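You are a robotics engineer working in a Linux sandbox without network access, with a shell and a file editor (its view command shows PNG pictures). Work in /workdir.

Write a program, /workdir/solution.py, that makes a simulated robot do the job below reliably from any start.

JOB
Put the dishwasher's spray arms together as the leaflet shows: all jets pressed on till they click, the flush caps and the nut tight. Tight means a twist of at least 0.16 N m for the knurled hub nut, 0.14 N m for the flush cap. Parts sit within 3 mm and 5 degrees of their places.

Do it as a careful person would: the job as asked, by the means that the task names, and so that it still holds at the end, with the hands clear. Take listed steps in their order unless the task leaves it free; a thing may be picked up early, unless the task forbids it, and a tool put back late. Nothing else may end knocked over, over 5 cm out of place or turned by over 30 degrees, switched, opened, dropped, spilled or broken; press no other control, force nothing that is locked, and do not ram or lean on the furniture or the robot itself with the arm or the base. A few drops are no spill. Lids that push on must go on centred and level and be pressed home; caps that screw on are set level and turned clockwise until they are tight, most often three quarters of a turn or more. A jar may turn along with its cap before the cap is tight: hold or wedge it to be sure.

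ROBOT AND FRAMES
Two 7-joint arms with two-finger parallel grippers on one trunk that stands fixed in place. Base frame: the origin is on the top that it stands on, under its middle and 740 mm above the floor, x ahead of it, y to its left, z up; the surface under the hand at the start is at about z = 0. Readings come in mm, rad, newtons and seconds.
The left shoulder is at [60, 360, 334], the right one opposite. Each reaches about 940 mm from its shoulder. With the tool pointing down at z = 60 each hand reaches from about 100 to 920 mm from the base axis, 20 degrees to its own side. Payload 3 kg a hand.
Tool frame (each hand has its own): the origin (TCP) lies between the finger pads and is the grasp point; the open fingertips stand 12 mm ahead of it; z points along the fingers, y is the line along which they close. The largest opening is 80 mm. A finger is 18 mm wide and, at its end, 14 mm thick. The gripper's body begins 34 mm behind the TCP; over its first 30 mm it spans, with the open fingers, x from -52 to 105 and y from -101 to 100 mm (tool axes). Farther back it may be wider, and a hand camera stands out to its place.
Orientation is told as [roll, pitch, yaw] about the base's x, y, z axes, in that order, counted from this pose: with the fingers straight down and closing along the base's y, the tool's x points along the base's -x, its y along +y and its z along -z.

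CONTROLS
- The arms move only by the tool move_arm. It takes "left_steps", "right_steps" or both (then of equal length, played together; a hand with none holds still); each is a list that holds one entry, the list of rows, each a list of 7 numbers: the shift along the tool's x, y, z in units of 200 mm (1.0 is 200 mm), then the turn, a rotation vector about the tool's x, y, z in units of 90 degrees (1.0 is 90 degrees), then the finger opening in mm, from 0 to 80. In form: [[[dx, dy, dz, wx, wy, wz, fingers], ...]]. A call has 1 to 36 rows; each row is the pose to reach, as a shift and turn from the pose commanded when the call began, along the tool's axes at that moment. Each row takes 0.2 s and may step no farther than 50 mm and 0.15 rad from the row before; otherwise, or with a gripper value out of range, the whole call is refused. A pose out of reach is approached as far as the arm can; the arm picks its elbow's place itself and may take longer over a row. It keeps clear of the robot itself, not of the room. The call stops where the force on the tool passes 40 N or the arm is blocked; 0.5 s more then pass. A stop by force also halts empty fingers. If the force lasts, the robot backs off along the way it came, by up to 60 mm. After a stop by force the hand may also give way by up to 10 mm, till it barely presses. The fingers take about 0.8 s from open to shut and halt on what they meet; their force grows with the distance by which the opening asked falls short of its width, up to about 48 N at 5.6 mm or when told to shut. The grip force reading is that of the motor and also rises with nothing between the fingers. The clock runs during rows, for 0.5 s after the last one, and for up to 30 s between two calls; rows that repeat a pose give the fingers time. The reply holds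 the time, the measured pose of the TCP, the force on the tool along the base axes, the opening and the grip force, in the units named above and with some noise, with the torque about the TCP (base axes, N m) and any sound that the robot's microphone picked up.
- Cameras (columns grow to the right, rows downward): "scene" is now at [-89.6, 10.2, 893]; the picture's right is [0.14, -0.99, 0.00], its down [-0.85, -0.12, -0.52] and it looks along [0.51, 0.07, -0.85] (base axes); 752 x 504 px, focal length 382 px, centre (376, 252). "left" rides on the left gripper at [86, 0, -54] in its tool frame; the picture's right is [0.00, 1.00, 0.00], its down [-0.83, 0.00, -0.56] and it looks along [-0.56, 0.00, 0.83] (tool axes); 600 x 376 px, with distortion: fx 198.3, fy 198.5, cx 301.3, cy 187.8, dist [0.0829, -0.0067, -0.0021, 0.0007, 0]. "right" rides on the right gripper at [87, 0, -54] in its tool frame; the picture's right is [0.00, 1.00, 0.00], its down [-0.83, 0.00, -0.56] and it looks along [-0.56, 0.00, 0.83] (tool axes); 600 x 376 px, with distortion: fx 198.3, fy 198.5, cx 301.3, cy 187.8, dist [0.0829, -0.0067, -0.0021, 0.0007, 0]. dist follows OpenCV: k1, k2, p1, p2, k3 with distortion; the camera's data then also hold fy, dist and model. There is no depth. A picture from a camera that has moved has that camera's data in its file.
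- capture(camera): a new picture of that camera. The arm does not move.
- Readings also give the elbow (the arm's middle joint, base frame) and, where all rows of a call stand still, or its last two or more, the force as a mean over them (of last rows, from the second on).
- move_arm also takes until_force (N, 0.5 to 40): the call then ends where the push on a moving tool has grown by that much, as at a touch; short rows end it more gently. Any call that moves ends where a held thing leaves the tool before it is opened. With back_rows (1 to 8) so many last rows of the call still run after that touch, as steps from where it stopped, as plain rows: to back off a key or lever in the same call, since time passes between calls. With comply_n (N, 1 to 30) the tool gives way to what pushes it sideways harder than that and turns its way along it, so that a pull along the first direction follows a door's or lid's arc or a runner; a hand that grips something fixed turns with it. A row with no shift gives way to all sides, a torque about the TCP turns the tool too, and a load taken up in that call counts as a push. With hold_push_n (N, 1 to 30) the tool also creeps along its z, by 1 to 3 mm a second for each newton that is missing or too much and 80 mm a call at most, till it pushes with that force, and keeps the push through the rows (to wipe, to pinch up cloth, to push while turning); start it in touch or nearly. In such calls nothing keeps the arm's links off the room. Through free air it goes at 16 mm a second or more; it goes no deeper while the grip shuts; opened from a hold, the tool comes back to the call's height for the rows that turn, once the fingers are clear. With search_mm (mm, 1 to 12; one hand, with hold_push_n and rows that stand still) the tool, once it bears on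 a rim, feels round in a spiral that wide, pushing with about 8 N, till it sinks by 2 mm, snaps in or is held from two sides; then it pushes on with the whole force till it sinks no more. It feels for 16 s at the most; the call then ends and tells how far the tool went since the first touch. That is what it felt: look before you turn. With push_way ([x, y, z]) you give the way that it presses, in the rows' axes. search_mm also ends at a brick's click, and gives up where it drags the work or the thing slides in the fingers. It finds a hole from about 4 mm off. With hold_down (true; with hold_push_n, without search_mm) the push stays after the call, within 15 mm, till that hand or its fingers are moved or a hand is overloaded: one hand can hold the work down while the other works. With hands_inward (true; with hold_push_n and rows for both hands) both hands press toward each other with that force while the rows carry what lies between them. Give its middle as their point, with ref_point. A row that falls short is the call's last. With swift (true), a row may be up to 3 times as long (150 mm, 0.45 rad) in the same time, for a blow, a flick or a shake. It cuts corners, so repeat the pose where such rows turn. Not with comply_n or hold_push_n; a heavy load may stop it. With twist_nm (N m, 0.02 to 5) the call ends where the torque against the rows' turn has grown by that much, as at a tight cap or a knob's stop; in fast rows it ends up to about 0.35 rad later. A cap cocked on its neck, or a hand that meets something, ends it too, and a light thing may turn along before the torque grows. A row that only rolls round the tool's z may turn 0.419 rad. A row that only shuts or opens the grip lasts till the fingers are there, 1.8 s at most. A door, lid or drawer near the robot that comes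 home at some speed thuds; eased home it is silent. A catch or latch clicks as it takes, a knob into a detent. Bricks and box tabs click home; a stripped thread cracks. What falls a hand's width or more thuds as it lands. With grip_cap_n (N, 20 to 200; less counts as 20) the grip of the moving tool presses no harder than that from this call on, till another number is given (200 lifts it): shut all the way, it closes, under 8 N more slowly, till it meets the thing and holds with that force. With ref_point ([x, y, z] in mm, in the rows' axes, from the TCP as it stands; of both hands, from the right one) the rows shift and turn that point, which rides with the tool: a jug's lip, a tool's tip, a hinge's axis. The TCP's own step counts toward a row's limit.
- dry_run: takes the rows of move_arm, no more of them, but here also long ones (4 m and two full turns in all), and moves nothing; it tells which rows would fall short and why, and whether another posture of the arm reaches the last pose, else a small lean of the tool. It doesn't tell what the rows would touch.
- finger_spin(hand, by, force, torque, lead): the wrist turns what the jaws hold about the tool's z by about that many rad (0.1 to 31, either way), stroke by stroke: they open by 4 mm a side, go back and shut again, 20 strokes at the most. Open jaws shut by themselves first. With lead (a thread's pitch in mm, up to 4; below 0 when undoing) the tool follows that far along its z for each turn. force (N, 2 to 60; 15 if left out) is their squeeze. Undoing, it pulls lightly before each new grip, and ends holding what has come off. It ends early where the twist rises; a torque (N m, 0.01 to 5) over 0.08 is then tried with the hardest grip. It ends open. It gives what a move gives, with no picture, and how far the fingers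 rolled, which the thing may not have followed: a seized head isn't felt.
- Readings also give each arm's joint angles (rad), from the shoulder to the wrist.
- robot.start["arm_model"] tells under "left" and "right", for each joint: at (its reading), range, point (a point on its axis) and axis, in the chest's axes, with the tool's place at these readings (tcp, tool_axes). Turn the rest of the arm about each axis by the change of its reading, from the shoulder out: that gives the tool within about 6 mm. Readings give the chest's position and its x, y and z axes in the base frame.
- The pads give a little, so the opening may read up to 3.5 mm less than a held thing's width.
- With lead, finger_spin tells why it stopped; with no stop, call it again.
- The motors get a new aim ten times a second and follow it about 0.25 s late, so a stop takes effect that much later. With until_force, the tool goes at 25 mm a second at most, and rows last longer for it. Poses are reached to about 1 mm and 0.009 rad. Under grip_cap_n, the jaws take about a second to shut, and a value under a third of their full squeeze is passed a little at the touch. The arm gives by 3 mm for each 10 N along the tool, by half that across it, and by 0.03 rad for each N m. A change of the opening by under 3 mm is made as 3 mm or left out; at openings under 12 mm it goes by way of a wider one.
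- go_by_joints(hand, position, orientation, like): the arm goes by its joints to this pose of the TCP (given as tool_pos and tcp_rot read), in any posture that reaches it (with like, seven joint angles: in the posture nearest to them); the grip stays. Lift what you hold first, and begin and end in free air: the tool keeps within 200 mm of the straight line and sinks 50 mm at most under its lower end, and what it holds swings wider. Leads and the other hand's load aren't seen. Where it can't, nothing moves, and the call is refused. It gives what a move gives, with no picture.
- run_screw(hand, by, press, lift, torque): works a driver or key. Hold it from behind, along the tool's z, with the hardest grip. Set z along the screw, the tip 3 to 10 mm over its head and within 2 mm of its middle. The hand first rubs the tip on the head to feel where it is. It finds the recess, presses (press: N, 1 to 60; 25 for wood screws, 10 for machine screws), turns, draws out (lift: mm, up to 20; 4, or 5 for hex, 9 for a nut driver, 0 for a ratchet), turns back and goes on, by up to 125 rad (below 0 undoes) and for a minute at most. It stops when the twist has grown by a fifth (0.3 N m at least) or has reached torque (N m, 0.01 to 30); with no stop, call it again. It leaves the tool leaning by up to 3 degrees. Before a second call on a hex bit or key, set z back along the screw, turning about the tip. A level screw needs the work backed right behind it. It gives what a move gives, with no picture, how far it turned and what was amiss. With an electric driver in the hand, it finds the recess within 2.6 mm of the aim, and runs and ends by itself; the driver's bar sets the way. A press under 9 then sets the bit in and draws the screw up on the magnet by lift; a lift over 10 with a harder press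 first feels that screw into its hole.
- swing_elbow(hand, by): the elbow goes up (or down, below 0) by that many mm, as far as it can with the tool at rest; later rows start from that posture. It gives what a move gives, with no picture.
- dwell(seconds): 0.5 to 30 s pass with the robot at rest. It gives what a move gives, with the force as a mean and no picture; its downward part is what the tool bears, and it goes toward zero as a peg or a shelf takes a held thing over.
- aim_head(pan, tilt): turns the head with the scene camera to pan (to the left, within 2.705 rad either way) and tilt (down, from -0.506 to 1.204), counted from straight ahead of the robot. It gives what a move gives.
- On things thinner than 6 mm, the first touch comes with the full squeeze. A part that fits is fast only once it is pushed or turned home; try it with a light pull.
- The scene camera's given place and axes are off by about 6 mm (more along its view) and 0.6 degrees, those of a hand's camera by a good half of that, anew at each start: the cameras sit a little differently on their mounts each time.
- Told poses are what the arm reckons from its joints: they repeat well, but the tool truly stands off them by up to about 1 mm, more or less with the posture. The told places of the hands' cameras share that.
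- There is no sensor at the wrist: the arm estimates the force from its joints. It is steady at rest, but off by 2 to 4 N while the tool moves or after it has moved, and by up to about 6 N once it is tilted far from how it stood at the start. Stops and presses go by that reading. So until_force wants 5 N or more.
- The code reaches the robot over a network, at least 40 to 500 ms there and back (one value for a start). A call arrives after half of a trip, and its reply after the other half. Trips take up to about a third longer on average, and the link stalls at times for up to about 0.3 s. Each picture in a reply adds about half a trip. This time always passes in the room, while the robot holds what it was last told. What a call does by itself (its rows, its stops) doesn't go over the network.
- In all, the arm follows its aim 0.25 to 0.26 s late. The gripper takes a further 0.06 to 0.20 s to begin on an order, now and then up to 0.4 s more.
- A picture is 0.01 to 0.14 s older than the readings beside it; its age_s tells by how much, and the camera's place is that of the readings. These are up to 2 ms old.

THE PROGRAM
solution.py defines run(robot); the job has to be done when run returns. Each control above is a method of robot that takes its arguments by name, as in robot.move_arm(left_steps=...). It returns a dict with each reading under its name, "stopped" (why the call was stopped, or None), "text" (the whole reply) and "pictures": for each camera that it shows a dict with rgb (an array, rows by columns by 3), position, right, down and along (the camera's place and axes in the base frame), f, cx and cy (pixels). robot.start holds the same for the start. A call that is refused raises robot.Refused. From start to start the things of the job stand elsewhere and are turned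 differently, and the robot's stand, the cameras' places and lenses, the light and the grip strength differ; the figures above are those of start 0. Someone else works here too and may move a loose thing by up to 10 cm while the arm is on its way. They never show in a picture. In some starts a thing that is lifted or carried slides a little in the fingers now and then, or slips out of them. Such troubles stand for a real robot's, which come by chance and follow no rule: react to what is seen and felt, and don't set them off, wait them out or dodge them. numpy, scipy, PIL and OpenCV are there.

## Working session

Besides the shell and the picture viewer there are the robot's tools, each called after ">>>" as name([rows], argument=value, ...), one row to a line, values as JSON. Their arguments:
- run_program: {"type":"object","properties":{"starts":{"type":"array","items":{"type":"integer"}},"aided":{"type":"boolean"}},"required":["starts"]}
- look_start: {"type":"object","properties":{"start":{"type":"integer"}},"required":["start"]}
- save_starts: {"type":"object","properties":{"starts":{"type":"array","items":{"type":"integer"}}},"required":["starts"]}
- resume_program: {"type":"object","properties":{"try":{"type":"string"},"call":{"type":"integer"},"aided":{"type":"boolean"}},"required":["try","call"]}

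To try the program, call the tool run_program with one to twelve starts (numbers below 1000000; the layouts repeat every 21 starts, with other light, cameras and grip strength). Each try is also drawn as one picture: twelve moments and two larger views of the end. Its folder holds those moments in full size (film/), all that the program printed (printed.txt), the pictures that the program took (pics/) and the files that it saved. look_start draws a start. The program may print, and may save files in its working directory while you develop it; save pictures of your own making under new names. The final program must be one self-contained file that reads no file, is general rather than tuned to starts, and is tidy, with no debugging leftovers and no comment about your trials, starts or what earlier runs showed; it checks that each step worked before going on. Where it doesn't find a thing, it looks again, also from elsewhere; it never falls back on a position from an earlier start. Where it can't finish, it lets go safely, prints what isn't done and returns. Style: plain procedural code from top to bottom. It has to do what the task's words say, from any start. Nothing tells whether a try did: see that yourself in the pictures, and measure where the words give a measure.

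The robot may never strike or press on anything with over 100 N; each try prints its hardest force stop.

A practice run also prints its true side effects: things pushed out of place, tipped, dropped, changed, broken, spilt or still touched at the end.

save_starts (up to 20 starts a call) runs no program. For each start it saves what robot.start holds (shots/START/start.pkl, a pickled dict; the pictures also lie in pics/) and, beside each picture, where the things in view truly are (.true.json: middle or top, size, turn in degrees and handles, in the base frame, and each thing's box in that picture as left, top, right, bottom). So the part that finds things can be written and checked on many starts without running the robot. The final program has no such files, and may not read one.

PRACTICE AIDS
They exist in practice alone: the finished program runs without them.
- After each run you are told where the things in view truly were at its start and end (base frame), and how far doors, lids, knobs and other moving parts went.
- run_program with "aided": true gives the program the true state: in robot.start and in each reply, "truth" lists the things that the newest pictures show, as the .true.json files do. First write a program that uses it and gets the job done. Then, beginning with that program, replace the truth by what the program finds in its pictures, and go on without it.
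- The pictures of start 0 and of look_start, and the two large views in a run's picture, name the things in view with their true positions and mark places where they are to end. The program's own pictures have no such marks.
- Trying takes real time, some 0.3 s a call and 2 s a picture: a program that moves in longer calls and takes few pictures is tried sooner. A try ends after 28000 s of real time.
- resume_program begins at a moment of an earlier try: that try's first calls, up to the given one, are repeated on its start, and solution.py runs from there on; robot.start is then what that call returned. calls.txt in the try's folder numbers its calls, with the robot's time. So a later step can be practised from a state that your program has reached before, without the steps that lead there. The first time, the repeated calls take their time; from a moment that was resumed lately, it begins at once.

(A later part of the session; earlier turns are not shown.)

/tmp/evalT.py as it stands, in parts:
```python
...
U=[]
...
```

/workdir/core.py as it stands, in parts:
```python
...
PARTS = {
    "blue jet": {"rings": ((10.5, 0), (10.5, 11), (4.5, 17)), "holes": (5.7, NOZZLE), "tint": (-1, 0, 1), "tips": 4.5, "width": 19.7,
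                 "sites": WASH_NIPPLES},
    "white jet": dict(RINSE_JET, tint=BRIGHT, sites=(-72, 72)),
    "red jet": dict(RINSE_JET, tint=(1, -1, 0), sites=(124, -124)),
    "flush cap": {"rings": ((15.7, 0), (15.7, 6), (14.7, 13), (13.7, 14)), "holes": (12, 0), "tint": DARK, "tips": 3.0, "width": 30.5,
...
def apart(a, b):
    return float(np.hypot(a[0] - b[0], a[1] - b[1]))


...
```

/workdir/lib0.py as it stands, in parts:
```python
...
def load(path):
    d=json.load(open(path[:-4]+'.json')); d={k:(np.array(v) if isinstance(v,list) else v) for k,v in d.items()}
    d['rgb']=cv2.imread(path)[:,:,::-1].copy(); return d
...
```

```bash
cd /workdir && cat src/90_debug.py; cat inject.py; cat build.sh; cat /tmp/feat.py; cat /tmp/evalT.py; cat /tmp/bash_jobs.1000/3db976916336/stdout /tmp/bash_jobs.1000/3db976916336/stderr; ps aux | grep feat
```

```text
# ---- DEBUG (not part of the final program)
import pickle as _pickle, time as _time, traceback as _tb, copy as _copy
np.set_printoptions(suppress=True, precision=2, linewidth=220)
LOG = []; DBG = {'calls': 0, 'truth': None}
NAMES={"blue jet":"blue wash jet","red jet":"red rinse jet","white jet":"white rinse jet","flush cap":"flush cap","hub seal":"hub seal","washer":"bearing washer","hub nut":"knurled hub nut","rinse arm":"rinse arm"}
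def _t(): return f"[{state['reply']['t']:7.1f} #{DBG['calls']}]"
def _short(v):
    if isinstance(v, dict): return '{..}' if 'rgb' in v or len(v) > 4 else str({k: _short(x) for k, x in v.items()})
    if isinstance(v, np.ndarray): return str(v.round(2))
    if isinstance(v, (list, tuple)): return '(' + ','.join(_short(x) for x in v) + ')'
    if isinstance(v, float): return f'{v:.2f}'
    return '' if hasattr(v, 'move_arm') else str(v)
def _trace(name, post=None):
    f = globals()[name]
    def g(*a, **k):
        r = f(*a, **k)
        print(_t(), name, ' '.join(_short(x) for x in a)[:110], '->', _short(r)[:150], post(*a) if post else '')
        return r
    globals()[name] = g
def _hand(*a):
    h = [x for x in a if isinstance(x, str) and x in HANDS][0]; r = state['reply']
    return f"p={tool(h)[0].round(1)} F={r[h+'_wrist_force']} Tz={r[h+'_torque'][2]} w={opening(h)} gf={r[h+'_gripper_force']}"
for _n in ('lower', 'fingers', 'feel_top', 'press', 'twist_tight'): _trace(_n, _hand)
for _n in ('check_load', 'solve_mount', 'grasp', 'carry_clear', 'turn_over', 'recover'): _trace(_n)
def _near(robot, hand, kind, spot):
    return 'TRUE ' + str([(t['centre'], t['tilt']) for t in DBG['truth'] or [] if t['name'] == NAMES[kind] and apart(t['centre'], spot) < 60])
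_trace('examine', _near)
_de = differential_evolution
def differential_evolution(*a, **k):
    r = _de(*a, **k); print(_t(), 'fit', r.x[:3].round(1), np.degrees(r.x[3:]).round(), 'score', round(-r.fun, 2)); return r
_lc = look_closer
def look_closer(robot, hand, kind, sightings, foot):
    r = _lc(robot, hand, kind, sightings, foot); f, m = triangulate(kind, sightings); print(_t(), 'closer', kind, r, 'tri', f, round(m, 2)); return r
_trace('locate_arm', lambda *a: f"arm={state['arm'][:2].round(1)} {np.degrees(state['arm'][2]):.1f}")
class _Spy:
    def __init__(s, robot): s._r = robot; s.start = robot.start; s.Refused = robot.Refused
    def move_arm(s, **k):
        r = s._r.move_arm(**k); DBG['calls'] += 1
        for h in HANDS:
            if state[h]['holds arm'] and np.linalg.norm(r[h + '_wrist_force']) > 12: print(f"[{r['t']:7.1f} #{DBG['calls']}] HOLD", h, r[h + '_wrist_force'], r[h + '_tool_pos'], list(k))
        extra = {a: r.get(a) for a in ('stopped', 'heard') if r.get(a)}
        if 'search_mm' in k: extra['text'] = [l for l in r['text'].split('\n') if 'first touch' in l]
        if 'out of reach' in r['text']: extra['reach'] = [l for l in r['text'].split('\n') if 'out of reach' in l][0][30:] + str([r[h + '_joint angles'] for h in HANDS])
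        if extra and not ('until_force' in k and 'as much as was asked' in str(r.get('stopped')) and not r.get('heard')):
            h = [h for h in HANDS if h + '_steps' in k][0]
            print(f"[{r['t']:7.1f} #{DBG['calls']}] EVENT", str(extra)[:420], r[h + '_tool_pos'], r[h + '_wrist_force'], r[h + '_gripper_width'])
        return r
    def swing_elbow(s, **k):
        j = state['reply'][k['hand'] + '_joint angles']; r = s._r.swing_elbow(**k); DBG['calls'] += 1
        print(f"[{r['t']:7.1f} #{DBG['calls']}] SWING", k['hand'], j, '->', r[k['hand'] + '_joint angles'], r[k['hand'] + '_tool_pos']); return r
    def go_by_joints(s, **k):
        j = state['reply'][k['hand'] + '_joint angles']
        try: r = s._r.go_by_joints(**k)
        except s.Refused as e: print(_t(), 'JOINTS refused', j, e); raise
        DBG['calls'] += 1
        print(f"[{r['t']:7.1f} #{DBG['calls']}] JOINTS", k['hand'], j, '->', r[k['hand'] + '_joint angles'], r[k['hand'] + '_tool_pos'], r.get('stopped')); return r
    def capture(s, camera):
        r = s._r.capture(camera=camera); DBG['calls'] += 1; DBG['truth'] = r.get('truth')
        if camera in HANDS:
            p, a = tool(camera); st = state[camera]
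            LOG.append(dict(hand=camera, place=p, angles=a, width=opening(camera), mount=st['mount'].copy(), dz=st['rise'], call=DBG['calls'], tag=DBG.get('step'), truth=r.get('truth'), load=st['load'], arm=state['arm'].copy(), on=set(state['on'])))
            if st['load'] and r.get('truth'):
                c = [t for t in r['truth'] if t['name'] == NAMES[st['load']['kind']]]
                c = min(c, key=lambda t: np.linalg.norm(np.array(t['centre']) - p), default=None)
                if c: print(_t(), 'HELD', c['name'], 'true-assumed', (np.r_[c['centre'][:2], c['foot_top_z'][0]] - p - st['load']['offset']).round(1), 'tilt', c['tilt'])
        return r
    def __getattr__(s, n): return getattr(s._r, n)
_attempt = attempt
def attempt(robot, name, step, *details):
    DBG['step'] = name
    print(_t(), '=====', name, f'(cpu {_time.process_time():.0f})')
    SAVED[name] = (DBG['calls'], _copy.deepcopy({k: v for k, v in state.items() if k != 'reply'}))
    _pickle.dump(LOG, open('log.pkl', 'wb')); _pickle.dump(SAVED, open('saved.pkl', 'wb'))
    return _attempt(robot, name, step, *details)
SAVED = {}
_run = run
def run(robot):
    try: _run(_Spy(robot))
    except Exception: _tb.print_exc(); print(_tb.format_exc())
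    _pickle.dump(LOG, open('log.pkl', 'wb'))

# ---- practice only: lets parts fall while they are carried
_mv = _Spy.move_arm
INJ = {'rng': None, 'load': None, 'at': None, 'done': set()}
def _inject(s, **k):
    if INJ['rng'] is None: INJ['rng'] = np.random.default_rng(int(abs(s.start['left_tool_pos'][0]) * 10) + SEED)
    rng = INJ['rng']
    if state['reply']['t'] > 3300: raise RuntimeError('practice time is up')
    for h in HANDS:
        load = state[h]['load']
        if load and h + '_steps' in k and len(k) == 1:
            if INJ['load'] is not load:
                INJ['load'] = load
                INJ['at'] = int(rng.choice([0, 1, 1, 1])) if DBG['step'] not in INJ['done'] and rng.random() < CHANCE.get(load['kind'], 0.3) else None
                INJ['done'].add(DBG['step'])
            if INJ['at'] is not None:
                INJ['at'] -= 1
                if INJ['at'] < 0:
                    INJ['at'] = None
                    rows = [list(r) for r in k[h + '_steps'][0]][:26]
                    j = int(rng.integers(len(rows)))
                    rows += [list(rows[-1]) for _ in range(9)]
                    for r in rows[j:j + 3]: r[6] = PARTS[load['kind']]['width'] + 10
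                    k = {h + '_steps': [rows]}
                    print(_t(), 'INJECT', load['kind'], 'row', j, 'of', len(rows) - 9, 'from', tool(h)[0])
    return _mv(s, **k)
_Spy.move_arm = _inject
SEED = 2
CHANCE = {'blue jet': 0.04, 'white jet': 0.25, 'red jet': 0.25, 'flush cap': 0.08, 'hub seal': 0.25, 'washer': 0.3, 'hub nut': 0.4, 'rinse arm': 0.25}
#!/bin/bash
cd /workdir; cat src/10_base.py src/15_parts.py src/17_fallen.py src/20_motion.py src/30_handling.py src/35_recover.py src/40_steps.py > core.py
if [ "$1" = final ]; then cp core.py solution.py; else cat core.py src/90_debug.py $1 > solution.py; fi
python3 -m pyflakes solution.py 2>/dev/null; python3 -c "import ast;ast.parse(open('/workdir/solution.py').read())"; wc -l solution.py
exec(open('/tmp/evalT.py').read())
_de=differential_evolution
def differential_evolution(cost,*a,**k):
    r=_de(cost,*a,**k); G['r']=r; G['cost']=cost; return r
G={}
part=int(sys.argv[1]); R=[]
for i,t in enumerate(U):
    if i%2!=part: continue
    pics=setup(t); kind=t['kind']
    gs=[(p,s) for p,s in lumps(pics,kind,t['spot'],42,range(4,44,4)) if not is_fitted(p)]
    for k,(g,ls) in enumerate(gs[:3]):
        r=fit_pose(pics,kind,g); x=G['r'].x
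        ax=np.array([np.sin(x[4])*np.cos(x[3]),np.sin(x[4])*np.sin(x[3]),np.cos(x[4])])
        ol=np.array([edges_along(p,cv2.GaussianBlur(tinted(p['rgb'],kind),(0,0),0.7),kind,x[None,:3],ax[None])[:,0] for p in pics])
        R.append(dict(i=i,k=k,ls=ls,g=g,x=x,ax=ax,score=-G['r'].fun,ol=ol,ok=r is not None,fitted=is_fitted(x[:3]),foot=x[2]-extent(kind,-ax[2])))
    pickle.dump(R,open(f'/tmp/R{part}.pkl','wb'))
import os; os.environ['OMP_NUM_THREADS']='1'; os.environ['OPENBLAS_NUM_THREADS']='1'
exec(open('/tmp/ds.py').read()); cv2.setNumThreads(1)
T=pickle.load(open('/tmp/T.pkl','rb'))
U=[]
for t in T:
    if not any(u['run']==t['run'] and u['kind']==t['kind'] and apart(u['spot'],t['spot'])<12 and [x['centre'] for x in u['truth']]==[x['centre'] for x in t['truth']] and [x['tilt'] for x in u['truth']]==[x['tilt'] for x in t['truth']] for u in U): U.append(t)
def setup(t):
    e=t['views'][1]; state.update(arm=e['arm'],on=e['on']); return [mk(e) for e in t['views']]
1403 solution.py
agent     3185  0.0  0.0   4320  2684 ?        S    05:30   0:00 grep feat
```

View /workdir/start0/pics/000_scene.png

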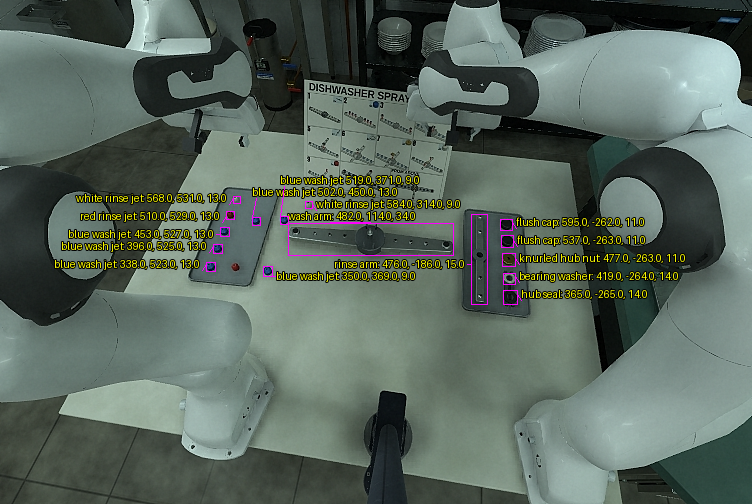

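```bash
cd /workdir && cat /tmp/ds.py; cat /tmp/show.py; cat ld.py; cat ev.sh; cat sub.py; cat mkres.py; python3 -c "
import pickle
for p in (0,1):
    R=pickle.load(open(f'/tmp/R{p}.pkl','rb')); print(len(R), R[-1]['i'])
"; nproc; free -g; df -h /workdir
```

```text
exec(open('/workdir/core.py').read()); exec(open('/workdir/ld.py').read()); exec(open('/workdir/cases.py').read())
NAMES={"blue jet":"blue wash jet","red jet":"red rinse jet","white jet":"white rinse jet","flush cap":"flush cap","hub seal":"hub seal","washer":"bearing washer","hub nut":"knurled hub nut","rinse arm":"rinse arm"}
def triples():
    out=[]
    for d in sorted(glob.glob('runs/028_*')+glob.glob('runs/030_*')):
        L=loadrun(d)
        for i in range(len(L)-2):
            t=L[i:i+3]
            if all(abs(e['angles'][0]-y)<0.1 and abs(e['place'][2]-100)<4 for e,y in zip(t,(1.3,0,-1.3))):
                kind=[k for k in PARTS if k in t[0]['tag']][0]
                if kind=='rinse arm': continue
                spot=t[1]['place']*[1,1,0]
                tr=[x for e in t for x in e['truth'] if x['name']==NAMES[kind] and apart(x['centre'],spot)<50]
                out.append(dict(run=d,kind=kind,views=t,spot=spot,truth=tr[:1],call=t[2]['call']))
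    return out
exec(open('/tmp/ds.py').read())
def show(items,out,size=70,z=3):
    rows=[]
    for run,calls,c in items:
        L=loadrun('runs/'+run); r=[]
        for call in calls:
            e=min(L,key=lambda e:abs(e['call']-call))
            p=mk(e); u,v=project(p,np.array(c,float)).astype(int); im=np.pad(p['rgb'],((size,size),(size,size),(0,0)))[v:v+2*size,u:u+2*size]
            r.append(cv2.resize(im,None,fx=z,fy=z,interpolation=cv2.INTER_CUBIC))
        rows.append(np.hstack(r))
    cv2.imwrite(out,np.clip(np.vstack(rows),0,255).astype(np.uint8)[...,::-1])
import pickle,glob,lib0,time,sys,json
def loadrun(d,mounts=True):
    log=pickle.load(open(d+'/log.pkl','rb'))
    files=sorted(f for f in glob.glob(d+'/pics/*.png') if 'scene' not in f and '/000_' not in f)
    files.sort(key=lambda f:int(f.split('/')[-1].split('_')[0]))
    for e,f in zip(log,files): e['file']=f
    return [e for e in log if 'file' in e]
def mk(e,mount=None):
    pic=remounted(camera(lib0.load(e['file'])),e['mount'] if mount is None else mount)
    pic['at'][2]-=e.get('dz',0)
    hide_gripper(pic,e['place'],attitude(*e['angles']),e['width']); return pic
np.set_printoptions(suppress=True,precision=2,linewidth=200)
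#!/bin/bash
# setbacks per run
for d in "$@"; do echo "=== $d"; grep -v '^\[' $d/printed.txt | cut -c1-190 | sed -E 's/\[[-0-9. ]+\]/[..]/' | uniq -c; done
def sub(f, a, b):
    f='/workdir/src/'+f; s=open(f).read(); assert s.count(a)==1, (f,a,s.count(a)); open(f,'w').write(s.replace(a,b))
"""usage: mkres.py RUN 'step name' [extra.py]  -> builds solution.py that restores the state saved at that step"""
import sys,pickle,base64,subprocess
run,name=sys.argv[1:3]
S=pickle.load(open(f'runs/{run}/saved.pkl','rb'))
name=[k for k in S if name in k][0]
call,st=S[name]
txt=f'''
import base64 as _b
_ST=_pickle.loads(_b.b64decode({base64.b64encode(pickle.dumps(st))!r}))
_begin=begin
def begin(robot):
    state.update(_ST); state['reply']=robot.start; DBG['calls']={call}
    if 'after_restore' in globals(): after_restore(robot)
_plan=plan
def plan():
    p=_plan(); k=[s[0] for s in p].index({name!r}); return p[k:][:globals().get('NSTEPS',99)]
'''
if len(sys.argv)>3: txt+=open(sys.argv[3]).read()
open('/tmp/res.py','w').write(txt)
subprocess.run(['./build.sh','/tmp/res.py'])
print(run,name,'call',call)
293 212
297 225
2
               total        used        free      shared  buff/cache   available
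Mem:               3           1           1           0           0           2
Swap:              0           0           0
Filesystem      Size  Used Avail Use% Mounted on
/dev/vda        252G  3.8G   78G   5% /
```

```bash
cd /workdir && while [ ! -f /tmp/bash_jobs.1000/3db976916336/rc ]; do sleep 5; done; cat > /tmp/an.py <<'E'
exec(open('/tmp/evalT.py').read())
R=pickle.load(open('/tmp/R0.pkl','rb'))+pickle.load(open('/tmp/R1.pkl','rb'))
for r in R:
    t=U[r['i']]; r['kind']=t['kind']
    tr=[x for x in t['truth'] if apart(x['centre'],r['x'])<7]
    r['pos']=bool(tr); r['tr']=tr[0] if tr else None
for kind in PARTS:
    P=[r for r in R if r['kind']==kind and not r['fitted']]
    if not P: continue
    print('==',kind,len(P))
    for r in sorted(P,key=lambda r:-r['ol'][:,1].mean())[:45 if kind in('white jet','washer','hub seal') else 0]+[r for r in P if r['pos'] and not r['ok']]+[r for r in P if r['ok'] and not r['pos']]:
        t=U[r['i']]
        print(t['run'][-8:],r['i'],r['k'],'POS' if r['pos'] else '   ','ok' if r['ok'] else '  ','ls %.2f sc %.2f'%(r['ls'],r['score']),'ol',r['ol'].mean(0).round(2),'x',r['x'][:3].round(),'tilt %.0f'%np.degrees(r['x'][4]),'foot %.1f'%r['foot'], (r['tr']['centre'],r['tr']['tilt']) if r['tr'] else '')
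E
python3 /tmp/an.py > /tmp/an.txt; wc /tmp/an.txt; sed -n '/== white jet/,/== red/p' /tmp/an.txt | cut -c1-170
```

```text
  177  3673 17937 /tmp/an.txt
== white jet 251
_start70 70 0 POS ok ls 0.45 sc 0.60 ol [0.62 0.88 0.45] x [559. 477.  14.] tilt 131 foot 5.0 ([560.0, 477.0, 13.0], 130)
_start81 242 0 POS ok ls 0.52 sc 0.62 ol [0.57 0.88 0.65] x [323. 554.  14.] tilt 124 foot 4.7 ([323.0, 555.0, 13.0], 130)
_start72 44 0 POS ok ls 0.54 sc 0.50 ol [0.62 0.73 0.43] x [396. 406.  14.] tilt 2 foot 4.8 ([397.0, 406.0, 13.0], 0)
_start70 70 1 POS ok ls 0.40 sc 0.49 ol [0.54 0.65 0.27] x [554. 509.  14.] tilt 2 foot 5.6 ([555.0, 510.0, 13.0], 0)
_start81 235 2        ls 0.26 sc 0.24 ol [0.46 0.64 0.52] x [436.  65.  48.] tilt 72 foot 37.0 
_start72 49 0 POS ok ls 0.47 sc 0.46 ol [0.58 0.63 0.28] x [554. 513.  14.] tilt 3 foot 5.5 ([555.0, 514.0, 13.0], 0)
_start74 102 0 POS ok ls 0.48 sc 0.46 ol [0.5  0.62 0.36] x [552. 454.  13.] tilt 3 foot 4.5 ([550.0, 454.0, 13.0], 0)
_start79 203 1        ls 0.25 sc 0.28 ol [0.41 0.61 0.49] x [439. 133.  43.] tilt 111 foot 33.5 
_start70 69 1        ls 0.25 sc 0.37 ol [0.39 0.61 0.45] x [470.  60.  40.] tilt 11 foot 30.4 
_start70 76 0 POS ok ls 0.27 sc 0.38 ol [0.43 0.6  0.3 ] x [342. -21.   9.] tilt 97 foot -0.7 ([342.0, -21.0, 9.0], 90)
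_start70 81 0        ls 0.26 sc 0.28 ol [0.53 0.6  0.44] x [460. 198.  48.] tilt 19 foot 37.4 
_start70 83 2        ls 0.21 sc 0.22 ol [0.51 0.6  0.43] x [456. 169.  26.] tilt 68 foot 14.0 
_start80 232 0     ok ls 0.24 sc 0.31 ol [0.52 0.6  0.44] x [361. -29.  43.] tilt 17 foot 32.3 
_start80 220 2        ls 0.24 sc 0.24 ol [0.43 0.6  0.48] x [473.  46.  47.] tilt 60 foot 35.2 
_start70 73 0 POS ok ls 0.31 sc 0.51 ol [0.46 0.59 0.2 ] x [339. -21.  10.] tilt 134 foot 0.4 ([341.0, -20.0, 9.0], 130)
_start72 46 0        ls 0.27 sc 0.26 ol [0.49 0.58 0.44] x [427. 233.  48.] tilt 35 foot 36.1 
_start79 200 1        ls 0.21 sc 0.33 ol [0.47 0.58 0.43] x [452. -46.  36.] tilt 82 foot 26.2 
_start80 222 2        ls 0.25 sc 0.25 ol [0.5  0.58 0.42] x [466. 114.  46.] tilt 51 foot 33.5 
_start70 72 0 POS ok ls 0.27 sc 0.55 ol [0.41 0.57 0.19] x [320. -39.  10.] tilt 126 foot 1.3 ([321.0, -40.0, 9.0], 130)
_start74 116 2        ls 0.21 sc 0.23 ol [0.44 0.57 0.45] x [452. 110.  24.] tilt 93 foot 15.1 
_start81 239 1        ls 0.22 sc 0.23 ol [0.44 0.56 0.41] x [448. 183.  24.] tilt 67 foot 12.2 
_start70 82 1        ls 0.28 sc 0.32 ol [0.37 0.56 0.45] x [473. 241.  35.] tilt 122 foot 25.9 
_start70 79 1        ls 0.25 sc 0.26 ol [0.51 0.56 0.4 ] x [450. 118.  47.] tilt 45 foot 34.5 
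_start70 69 2        ls 0.21 sc 0.26 ol [0.35 0.56 0.53] x [442. 117.  42.] tilt 66 foot 30.1 
_start70 88 0     ok ls 0.23 sc 0.38 ol [0.4  0.56 0.41] x [345. 121.  46.] tilt 15 foot 35.1 
_start79 206 1        ls 0.28 sc 0.28 ol [0.41 0.56 0.43] x [450. -88.  35.] tilt 116 foot 25.5 
_start70 84 2        ls 0.26 sc 0.24 ol [0.53 0.55 0.39] x [452. 120.  45.] tilt 46 foot 32.7 
_start81 236 1        ls 0.23 sc 0.23 ol [0.48 0.55 0.41] x [436. 132.  45.] tilt 55 foot 32.8 
_start74 106 1        ls 0.22 sc 0.25 ol [0.45 0.55 0.41] x [451.  59.  44.] tilt 52 foot 31.9 
_start79 208 0        ls 0.25 sc 0.28 ol [0.41 0.55 0.46] x [445.  96.  47.] tilt 58 foot 34.9 
_start81 237 0        ls 0.30 sc 0.25 ol [0.45 0.55 0.4 ] x [441.  25.  47.] tilt 37 foot 34.5 
_start74 103 1        ls 0.26 sc 0.31 ol [0.35 0.55 0.43] x [478. 179.  35.] tilt 123 foot 25.6 
_start70 71 0 POS ok ls 0.30 sc 0.33 ol [0.43 0.55 0.39] x [340. -19.  10.] tilt 28 foot -1.5 ([341.0, -19.0, 9.0], 130)
_start74 111 2        ls 0.25 sc 0.27 ol [0.45 0.55 0.48] x [442.  -2.  44.] tilt 63 foot 32.6 
_start70 74 0 POS ok ls 0.36 sc 0.67 ol [0.25 0.55 0.27] x [315. -27.   9.] tilt 177 foot 0.7 ([317.0, -27.0, 9.0], 180)
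_start79 217 1        ls 0.23 sc 0.28 ol [0.5  0.55 0.33] x [ 340. -128.   42.] tilt 43 foot 30.1 
_start79 203 2        ls 0.22 sc 0.31 ol [0.46 0.54 0.43] x [453. 177.  36.] tilt 66 foot 24.6 
_start74 114 2        ls 0.22 sc 0.24 ol [0.35 0.54 0.45] x [449. 108.  30.] tilt 58 foot 18.4 
_start70 75 0 POS ok ls 0.36 sc 0.65 ol [0.27 0.53 0.26] x [340. -19.   9.] tilt 179 foot 0.6 ([342.0, -19.0, 9.0], 180)
_start70 80 0        ls 0.29 sc 0.31 ol [0.35 0.53 0.41] x [462.  20.  45.] tilt 49 foot 32.8 
_start74 103 2        ls 0.22 sc 0.30 ol [0.37 0.53 0.28] x [479. 220.  44.] tilt 1 foot 35.1 
_start80 230 1 POS ok ls 0.24 sc 0.35 ol [0.46 0.53 0.39] x [530. 163.   8.] tilt 4 foot -1.4 ([529.0, 163.0, 9.0], 0)
_start74 115 1        ls 0.29 sc 0.31 ol [0.39 0.52 0.3 ] x [441. -39.  45.] tilt 10 foot 34.6 
_start81 248 2        ls 0.20 sc 0.23 ol [0.47 0.52 0.38] x [438. 131.  47.] tilt 43 foot 34.2 
_start80 227 0        ls 0.30 sc 0.28 ol [0.41 0.52 0.37] x [489. 235.  36.] tilt 109 foot 26.7 
_start70 74 2 POS    ls 0.11 sc 0.13 ol [0.19 0.19 0.14] x [315. -34.  41.] tilt 106 foot 31.6 ([317.0, -27.0, 9.0], 180)
_start81 244 0 POS    ls 0.26 sc 0.31 ol [0.28 0.35 0.24] x [304. -11.  10.] tilt 1 foot 0.8 ([306.0, -11.0, 9.0], 0)
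_start81 246 0 POS    ls 0.25 sc 0.29 ol [0.43 0.4  0.26] x [302. -11.   9.] tilt 14 foot -1.5 ([306.0, -11.0, 9.0], 0)
_start70 77 0 POS    ls 0.28 sc 0.41 ol [0.29 0.45 0.22] x [343. -20.  10.] tilt 1 foot 0.9 ([344.0, -20.0, 9.0], 0)
_start74 107 0 POS    ls 0.28 sc 0.33 ol [0.35 0.4  0.24] x [556. 297.  10.] tilt 4 foot 0.4 ([554.0, 297.0, 9.0], 0)
_start74 113 0 POS    ls 0.30 sc 0.34 ol [0.33 0.41 0.26] x [556. 297.   9.] tilt 3 foot 0.3 ([554.0, 297.0, 9.0], 0)
_start79 207 0 POS    ls 0.31 sc 0.23 ol [0.5  0.51 0.36] x [486. 180.  11.] tilt 101 foot 2.1 ([488.0, 180.0, 9.0], 90)
_start70 88 0     ok ls 0.23 sc 0.38 ol [0.4  0.56 0.41] x [345. 121.  46.] tilt 15 foot 35.1 
_start79 210 0     ok ls 0.25 sc 0.38 ol [0.41 0.51 0.32] x [325.  16.  47.] tilt 17 foot 35.9 
_start79 216 0     ok ls 0.25 sc 0.35 ol [0.44 0.5  0.34] x [579.  14.  47.] tilt 23 foot 35.3 
_start80 232 0     ok ls 0.24 sc 0.31 ol [0.52 0.6  0.44] x [361. -29.  43.] tilt 17 foot 32.3 
_start74 117 0     ok ls 0.31 sc 0.33 ol [0.47 0.49 0.28] x [526.  49.  48.] tilt 31 foot 36.3 
_start80 231 1     ok ls 0.23 sc 0.33 ol [0.51 0.5  0.33] x [619. 108.  47.] tilt 28 foot 34.8 
_start81 247 1     ok ls 0.23 sc 0.31 ol [0.51 0.49 0.36] x [334. 139.  46.] tilt 16 foot 35.4 
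_start81 253 0     ok ls 0.19 sc 0.36 ol [0.46 0.52 0.38] x [333. 139.  47.] tilt 17 foot 35.9 
== red jet 37
```

```bash
cd /workdir && sed -n '/== flush cap/,$p' /tmp/an.txt | cut -c1-170 | awk 'NR<200' | grep -v '^$' | head -120; sed -n '1,/== white jet/p' /tmp/an.txt;  sed -n '/== red jet/,/== flush/p' /tmp/an.txt
```

```text
== flush cap 11
== hub seal 258
_start65 19 0 POS ok ls 0.85 sc 0.86 ol [0.71 1.   0.68] x [ 388. -163.    1.] tilt 178 foot -1.5 ([389.0, -162.0, 2.0], 0)
_start77 151 0 POS ok ls 0.93 sc 0.81 ol [0.82 0.99 0.68] x [635. 471.   2.] tilt 177 foot -1.3 ([635.0, 471.0, 2.0], 180)
_start70 55 0 POS ok ls 0.93 sc 0.82 ol [0.88 0.99 0.58] x [347. -20.   2.] tilt 176 foot -1.4 ([348.0, -20.0, 2.0], 0)
_start79 180 0 POS ok ls 0.67 sc 0.62 ol [0.65 0.95 0.69] x [ 387. -255.   12.] tilt 153 foot 1.8 ([388.0, -256.0, 13.0], 25)
_start69 36 0 POS ok ls 0.69 sc 0.80 ol [0.61 0.95 0.55] x [ 352. -181.   25.] tilt 160 foot 16.7 ([352.0, -181.0, 26.0], 14)
_start69 35 0 POS ok ls 0.69 sc 0.81 ol [0.56 0.93 0.59] x [ 352. -181.   24.] tilt 160 foot 16.4 ([352.0, -181.0, 26.0], 14)
_start75 143 0 POS ok ls 0.45 sc 0.51 ol [0.64 0.92 0.68] x [464.  -2.  17.] tilt 106 foot -0.2 ([462.0, -2.0, 16.0], 69)
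_start75 126 0 POS ok ls 0.44 sc 0.55 ol [0.61 0.92 0.7 ] x [463.  -2.  17.] tilt 106 foot -0.2 ([461.0, -2.0, 16.0], 69)
_start72 41 0 POS ok ls 0.55 sc 0.36 ol [0.47 0.92 0.66] x [ 347. -259.   12.] tilt 175 foot 8.7 ([348.0, -260.0, 14.0], 0)
_start70 39 0 POS ok ls 0.70 sc 0.64 ol [0.5  0.91 0.76] x [ 359. -153.    9.] tilt 160 foot 0.7 ([359.0, -153.0, 11.0], 162)
_start75 141 0 POS ok ls 0.48 sc 0.55 ol [0.59 0.91 0.69] x [463.  -2.  17.] tilt 107 foot -0.1 ([462.0, -2.0, 16.0], 68)
_start81 233 0 POS ok ls 0.51 sc 0.31 ol [0.5  0.89 0.68] x [ 344. -270.   12.] tilt 175 foot 8.3 ([343.0, -271.0, 14.0], 0)
_start75 130 0 POS ok ls 0.41 sc 0.46 ol [0.67 0.87 0.63] x [463.  -2.  16.] tilt 105 foot -1.5 ([461.0, -2.0, 16.0], 69)
_start75 144 0 POS ok ls 0.38 sc 0.48 ol [0.62 0.83 0.53] x [465.  -1.  18.] tilt 94 foot 0.8 ([462.0, -2.0, 16.0], 69)
_start75 142 0 POS ok ls 0.41 sc 0.45 ol [0.68 0.82 0.54] x [465.  -2.  17.] tilt 98 foot -0.7 ([462.0, -2.0, 16.0], 68)
_start70 54 0 POS ok ls 0.58 sc 0.34 ol [0.49 0.73 0.58] x [ 358. -171.   17.] tilt 121 foot 1.0 ([359.0, -168.0, 18.0], 47)
_start70 40 0     ok ls 0.42 sc 0.38 ol [0.46 0.72 0.64] x [ 390. -266.   17.] tilt 117 foot 0.1 
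_start70 53 0        ls 0.42 sc 0.38 ol [0.43 0.72 0.66] x [ 390. -266.   18.] tilt 117 foot 1.0 
_start65 23 0        ls 0.40 sc 0.38 ol [0.54 0.7  0.54] x [ 401. -355.   17.] tilt 121 foot 0.4 
_start75 127 0        ls 0.41 sc 0.38 ol [0.44 0.7  0.63] x [ 422. -268.   18.] tilt 119 foot 2.1 
_start70 52 0 POS    ls 0.56 sc 0.35 ol [0.58 0.7  0.55] x [ 358. -173.   18.] tilt 76 foot 0.4 ([359.0, -169.0, 18.0], 49)
_start79 185 0        ls 0.40 sc 0.37 ol [0.45 0.7  0.63] x [ 422. -376.   17.] tilt 118 foot 0.8 
_start77 152 0        ls 0.43 sc 0.38 ol [0.62 0.69 0.46] x [ 408. -275.   18.] tilt 120 foot 1.5 
_start77 155 2        ls 0.33 sc 0.38 ol [0.48 0.69 0.61] x [ 407. -267.   18.] tilt 128 foot 2.5 
_start69 37 0        ls 0.40 sc 0.38 ol [0.4  0.69 0.62] x [ 389. -266.   18.] tilt 120 foot 1.2 
_start75 145 2        ls 0.32 sc 0.36 ol [0.58 0.68 0.53] x [ 422. -266.   19.] tilt 130 foot 4.0 
_start65 21 0        ls 0.34 sc 0.36 ol [0.61 0.65 0.65] x [ 391. -163.    3.] tilt 173 foot -1.4 
_start70 55 1        ls 0.45 sc 0.27 ol [0.54 0.64 0.52] x [336. -20.  19.] tilt 96 foot 1.2 
_start70 58 1        ls 0.22 sc 0.27 ol [0.47 0.64 0.55] x [ 364. -265.   28.] tilt 66 foot 11.4 
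_start65 19 1 POS    ls 0.43 sc 0.31 ol [0.39 0.63 0.52] x [ 386. -156.   14.] tilt 124 foot -1.3 ([389.0, -162.0, 2.0], 0)
_start69 36 2        ls 0.24 sc 0.33 ol [0.5  0.62 0.36] x [ 328. -183.   25.] tilt 120 foot 8.8 
_start70 53 2        ls 0.28 sc 0.23 ol [0.43 0.62 0.47] x [ 429. -259.   20.] tilt 128 foot 4.9 
_start75 146 1        ls 0.24 sc 0.26 ol [0.5  0.61 0.46] x [ 397. -267.   26.] tilt 64 foot 9.4 
_start77 157 2        ls 0.22 sc 0.18 ol [0.4  0.6  0.47] x [ 317. -173.   11.] tilt 177 foot 7.9 
_start72 41 2        ls 0.38 sc 0.24 ol [0.43 0.6  0.49] x [ 366. -269.   16.] tilt 123 foot 0.4 
_start69 37 2        ls 0.29 sc 0.23 ol [0.46 0.6  0.44] x [ 428. -258.   20.] tilt 129 foot 5.4 
_start70 62 2        ls 0.21 sc 0.18 ol [0.44 0.6  0.43] x [ 300. -160.   12.] tilt 175 foot 8.6 
_start70 53 1        ls 0.33 sc 0.26 ol [0.48 0.6  0.5 ] x [ 368. -260.   16.] tilt 113 foot -0.7 
_start70 52 1        ls 0.19 sc 0.30 ol [0.52 0.59 0.38] x [ 377. -183.   16.] tilt 120 foot 0.1 
_start79 182 1        ls 0.19 sc 0.24 ol [0.41 0.59 0.42] x [ 437. -164.   38.] tilt 88 foot 20.6 
_start75 138 0        ls 0.47 sc 0.19 ol [0.54 0.58 0.46] x [499. 513.  16.] tilt 110 foot -1.6 
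_start70 51 2        ls 0.24 sc 0.29 ol [0.46 0.58 0.45] x [466. 277.  39.] tilt 93 foot 21.1 
_start70 38 1        ls 0.24 sc 0.28 ol [0.41 0.58 0.47] x [466. 283.  37.] tilt 91 foot 19.0 
_start69 34 0        ls 0.22 sc 0.27 ol [0.43 0.58 0.47] x [433. 172.  37.] tilt 68 foot 19.5 
_start70 51 0        ls 0.31 sc 0.25 ol [0.36 0.58 0.48] x [459. 308.  36.] tilt 88 foot 18.3 
_start70 52 0 POS    ls 0.56 sc 0.35 ol [0.58 0.7  0.55] x [ 358. -173.   18.] tilt 76 foot 0.4 ([359.0, -169.0, 18.0], 49)
_start75 142 1 POS    ls 0.25 sc 0.21 ol [0.43 0.45 0.31] x [456.  -0.  37.] tilt 88 foot 19.6 ([462.0, -2.0, 16.0], 68)
_start75 144 2 POS    ls 0.26 sc 0.23 ol [0.43 0.46 0.28] x [456.  -0.  37.] tilt 88 foot 19.4 ([462.0, -2.0, 16.0], 69)
_start65 19 1 POS    ls 0.43 sc 0.31 ol [0.39 0.63 0.52] x [ 386. -156.   14.] tilt 124 foot -1.3 ([389.0, -162.0, 2.0], 0)
_start75 143 1 POS    ls 0.29 sc 0.22 ol [0.44 0.48 0.41] x [455.  -2.  31.] tilt 95 foot 12.9 ([462.0, -2.0, 16.0], 69)
_start70 40 0     ok ls 0.42 sc 0.38 ol [0.46 0.72 0.64] x [ 390. -266.   17.] tilt 117 foot 0.1 
== washer 60
_start72 42 0 POS ok ls 0.84 sc 0.93 ol [0.64 1.   0.56] x [ 397. -258.   13.] tilt 177 foot 10.7 ([398.0, -258.0, 14.0], 0)
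_start72 43 0 POS ok ls 0.87 sc 0.93 ol [0.66 0.99 0.55] x [ 394. -262.   13.] tilt 176 foot 10.1 ([394.0, -262.0, 14.0], 0)
_start74 100 0 POS ok ls 0.81 sc 0.87 ol [0.71 0.98 0.62] x [ 392. -308.   13.] tilt 177 foot 10.2 ([392.0, -307.0, 14.0], 0)
_start73 50 0 POS ok ls 0.76 sc 0.82 ol [0.76 0.97 0.49] x [ 425. -167.    6.] tilt 175 foot 2.6 ([425.0, -167.0, 6.0], 0)
_start67 29 0 POS ok ls 0.79 sc 0.86 ol [0.76 0.96 0.53] x [ 385. -354.   13.] tilt 177 foot 10.7 ([386.0, -353.0, 14.0], 0)
_start73 89 0 POS ok ls 0.73 sc 0.76 ol [0.73 0.93 0.43] x [ 427. -181.    6.] tilt 173 foot 2.6 ([427.0, -181.0, 6.0], 0)
_start82 259 0 POS ok ls 0.42 sc 0.47 ol [0.52 0.7  0.24] x [ 448. -282.    4.] tilt 168 foot -1.5 ([449.0, -281.0, 2.0], 0)
_start78 173 0        ls 0.27 sc 0.25 ol [0.62 0.63 0.39] x [455.  87.  38.] tilt 121 foot 24.4 
_start73 91 0 POS ok ls 0.43 sc 0.49 ol [0.47 0.62 0.26] x [332. -19.   2.] tilt 174 foot -1.5 ([333.0, -19.0, 2.0], 0)
_start76 150 0 POS ok ls 0.31 sc 0.42 ol [0.44 0.62 0.27] x [464. -52.   4.] tilt 166 foot -1.5 ([463.0, -52.0, 2.0], 180)
_start78 177 1 POS ok ls 0.22 sc 0.38 ol [0.56 0.62 0.27] x [410. -83.  16.] tilt 100 foot 0.6 ([411.0, -83.0, 14.0], 114)
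_start73 50 2        ls 0.18 sc 0.28 ol [0.52 0.6  0.37] x [ 421. -154.   32.] tilt 102 foot 17.1 
_start72 42 2        ls 0.20 sc 0.21 ol [0.48 0.6  0.48] x [ 416. -257.   17.] tilt 80 foot 1.7 
_start78 175 1        ls 0.22 sc 0.19 ol [0.51 0.59 0.43] x [450. 115.  33.] tilt 128 foot 20.2 
_start78 178 0     ok ls 0.44 sc 0.49 ol [0.48 0.58 0.26] x [ 311. -126.    1.] tilt 177 foot -1.5 
_start72 43 1     ok ls 0.34 sc 0.35 ol [0.45 0.58 0.43] x [ 372. -260.   16.] tilt 81 foot 0.6 
_start78 176 1        ls 0.25 sc 0.20 ol [0.34 0.56 0.44] x [434.  72.  27.] tilt 77 foot 11.8 
_start72 42 1     ok ls 0.34 sc 0.35 ol [0.43 0.55 0.35] x [ 376. -262.   15.] tilt 124 foot 1.8 
_start72 43 2        ls 0.28 sc 0.30 ol [0.46 0.55 0.4 ] x [ 392. -252.   31.] tilt 99 foot 16.1 
_start78 172 0        ls 0.29 sc 0.23 ol [0.4  0.55 0.28] x [423. -34.  26.] tilt 89 foot 11.2 
_start74 100 1     ok ls 0.34 sc 0.32 ol [0.51 0.55 0.34] x [ 369. -310.   14.] tilt 128 foot 1.4 
_start76 150 2        ls 0.25 sc 0.16 ol [0.41 0.55 0.45] x [434. -47.  41.] tilt 121 foot 26.7 
_start78 175 0        ls 0.30 sc 0.21 ol [0.26 0.53 0.43] x [435.  72.  28.] tilt 89 foot 12.9 
_start78 173 2        ls 0.24 sc 0.22 ol [0.53 0.53 0.36] x [453. 144.  42.] tilt 111 foot 26.9 
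_start73 90 0        ls 0.25 sc 0.20 ol [0.41 0.53 0.39] x [458.  67.  36.] tilt 83 foot 20.8 
_start78 172 2        ls 0.17 sc 0.17 ol [0.36 0.53 0.34] x [457. -57.  20.] tilt 70 foot 5.6 
_start78 179 2        ls 0.23 sc 0.22 ol [0.34 0.53 0.42] x [425. -25.  25.] tilt 90 foot 9.7 
_start82 256 2        ls 0.24 sc 0.27 ol [0.35 0.53 0.4 ] x [424.  13.  41.] tilt 111 foot 26.0 
_start82 257 2        ls 0.25 sc 0.27 ol [0.36 0.52 0.41] x [426.  54.  41.] tilt 109 foot 25.8 
_start74 100 2        ls 0.21 sc 0.21 ol [0.41 0.52 0.32] x [ 410. -314.   15.] tilt 114 foot 0.8 
_start82 257 1        ls 0.25 sc 0.26 ol [0.33 0.51 0.38] x [424.  17.  41.] tilt 119 foot 26.4 
_start78 174 1        ls 0.27 sc 0.21 ol [0.25 0.51 0.44] x [425. -37.  17.] tilt 85 foot 2.3 
_start76 150 1        ls 0.29 sc 0.20 ol [0.25 0.5  0.4 ] x [403. -43.  26.] tilt 94 foot 10.7 
_start82 255 1        ls 0.27 sc 0.15 ol [0.34 0.5  0.39] x [ 432. -132.   25.] tilt 63 foot 10.7 
_start67 29 1        ls 0.32 sc 0.26 ol [0.41 0.5  0.34] x [ 364. -357.   11.] tilt 143 foot 0.8 
_start78 173 1        ls 0.25 sc 0.20 ol [0.34 0.48 0.41] x [459. 112.  36.] tilt 123 foot 21.9 
_start82 255 0        ls 0.31 sc 0.20 ol [0.3  0.48 0.32] x [ 397. -127.   23.] tilt 87 foot 7.8 
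_start73 89 1        ls 0.20 sc 0.26 ol [0.4  0.47 0.29] x [ 423. -168.   30.] tilt 108 foot 15.2 
_start78 174 2        ls 0.27 sc 0.20 ol [0.38 0.47 0.38] x [442. -75.  37.] tilt 109 foot 22.7 
_start73 50 1        ls 0.30 sc 0.15 ol [0.36 0.47 0.38] x [ 440. -162.   14.] tilt 56 foot -0.1 
_start78 172 1        ls 0.25 sc 0.17 ol [0.28 0.46 0.37] x [458. -44.  23.] tilt 68 foot 8.4 
_start82 257 0        ls 0.27 sc 0.14 ol [0.32 0.46 0.32] x [449.  37.  14.] tilt 62 foot -0.4 
_start78 177 2        ls 0.22 sc 0.21 ol [0.37 0.45 0.37] x [434. -68.  35.] tilt 87 foot 20.0 
_start82 258 0        ls 0.23 sc 0.27 ol [0.3  0.45 0.31] x [433. 109.  42.] tilt 160 foot 34.9 
_start73 90 1        ls 0.24 sc 0.16 ol [0.3  0.45 0.35] x [436.  64.  25.] tilt 99 foot 9.5 
_start72 42 1     ok ls 0.34 sc 0.35 ol [0.43 0.55 0.35] x [ 376. -262.   15.] tilt 124 foot 1.8 
_start74 100 1     ok ls 0.34 sc 0.32 ol [0.51 0.55 0.34] x [ 369. -310.   14.] tilt 128 foot 1.4 
_start78 178 0     ok ls 0.44 sc 0.49 ol [0.48 0.58 0.26] x [ 311. -126.    1.] tilt 177 foot -1.5 
_start72 43 1     ok ls 0.34 sc 0.35 ol [0.45 0.58 0.43] x [ 372. -260.   16.] tilt 81 foot 0.6 
== hub nut 25
_start77 168 0     ok ls 0.84 sc 0.65 ol [0.9  0.93 0.58] x [339. -30.   7.] tilt 174 foot -1.5 
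_start79 196 0     ok ls 0.86 sc 0.66 ol [0.89 0.95 0.65] x [ 466. -345.   10.] tilt 168 foot 0.3 
== blue jet 40
_start84 265 2     ok ls 0.27 sc 0.48 ol [0.86 0.88 0.56] x [453. 526.  13.] tilt 3 foot 4.1 
== white jet 251
== red jet 37
_start64 6 0 POS    ls 0.50 sc 0.29 ol [0.55 0.56 0.35] x [557.  28.  10.] tilt 80 foot -0.3 ([555.0, 27.0, 9.0], 90)
_start64 16 0 POS    ls 0.56 sc 0.32 ol [0.49 0.51 0.34] x [557.  28.  10.] tilt 90 foot 0.9 ([555.0, 27.0, 9.0], 90)
_start64 4 0     ok ls 0.62 sc 0.47 ol [0.62 0.76 0.65] x [458.  57.  36.] tilt 174 foot 27.5 
_start65 26 0     ok ls 0.88 sc 0.46 ol [0.8  0.96 0.7 ] x [ 299. -125.    9.] tilt 92 foot 0.2 
_start74 124 0     ok ls 0.85 sc 0.52 ol [0.91 0.92 0.58] x [566. 224.   9.] tilt 2 foot 0.3 
_start64 5 0     ok ls 0.97 sc 0.69 ol [0.9  0.94 0.7 ] x [ 323. -113.    8.] tilt 180 foot -0.7 
_start65 25 0     ok ls 0.88 sc 0.46 ol [0.78 0.97 0.74] x [582. -33.   8.] tilt 93 foot -1.0 
== flush cap 11
```

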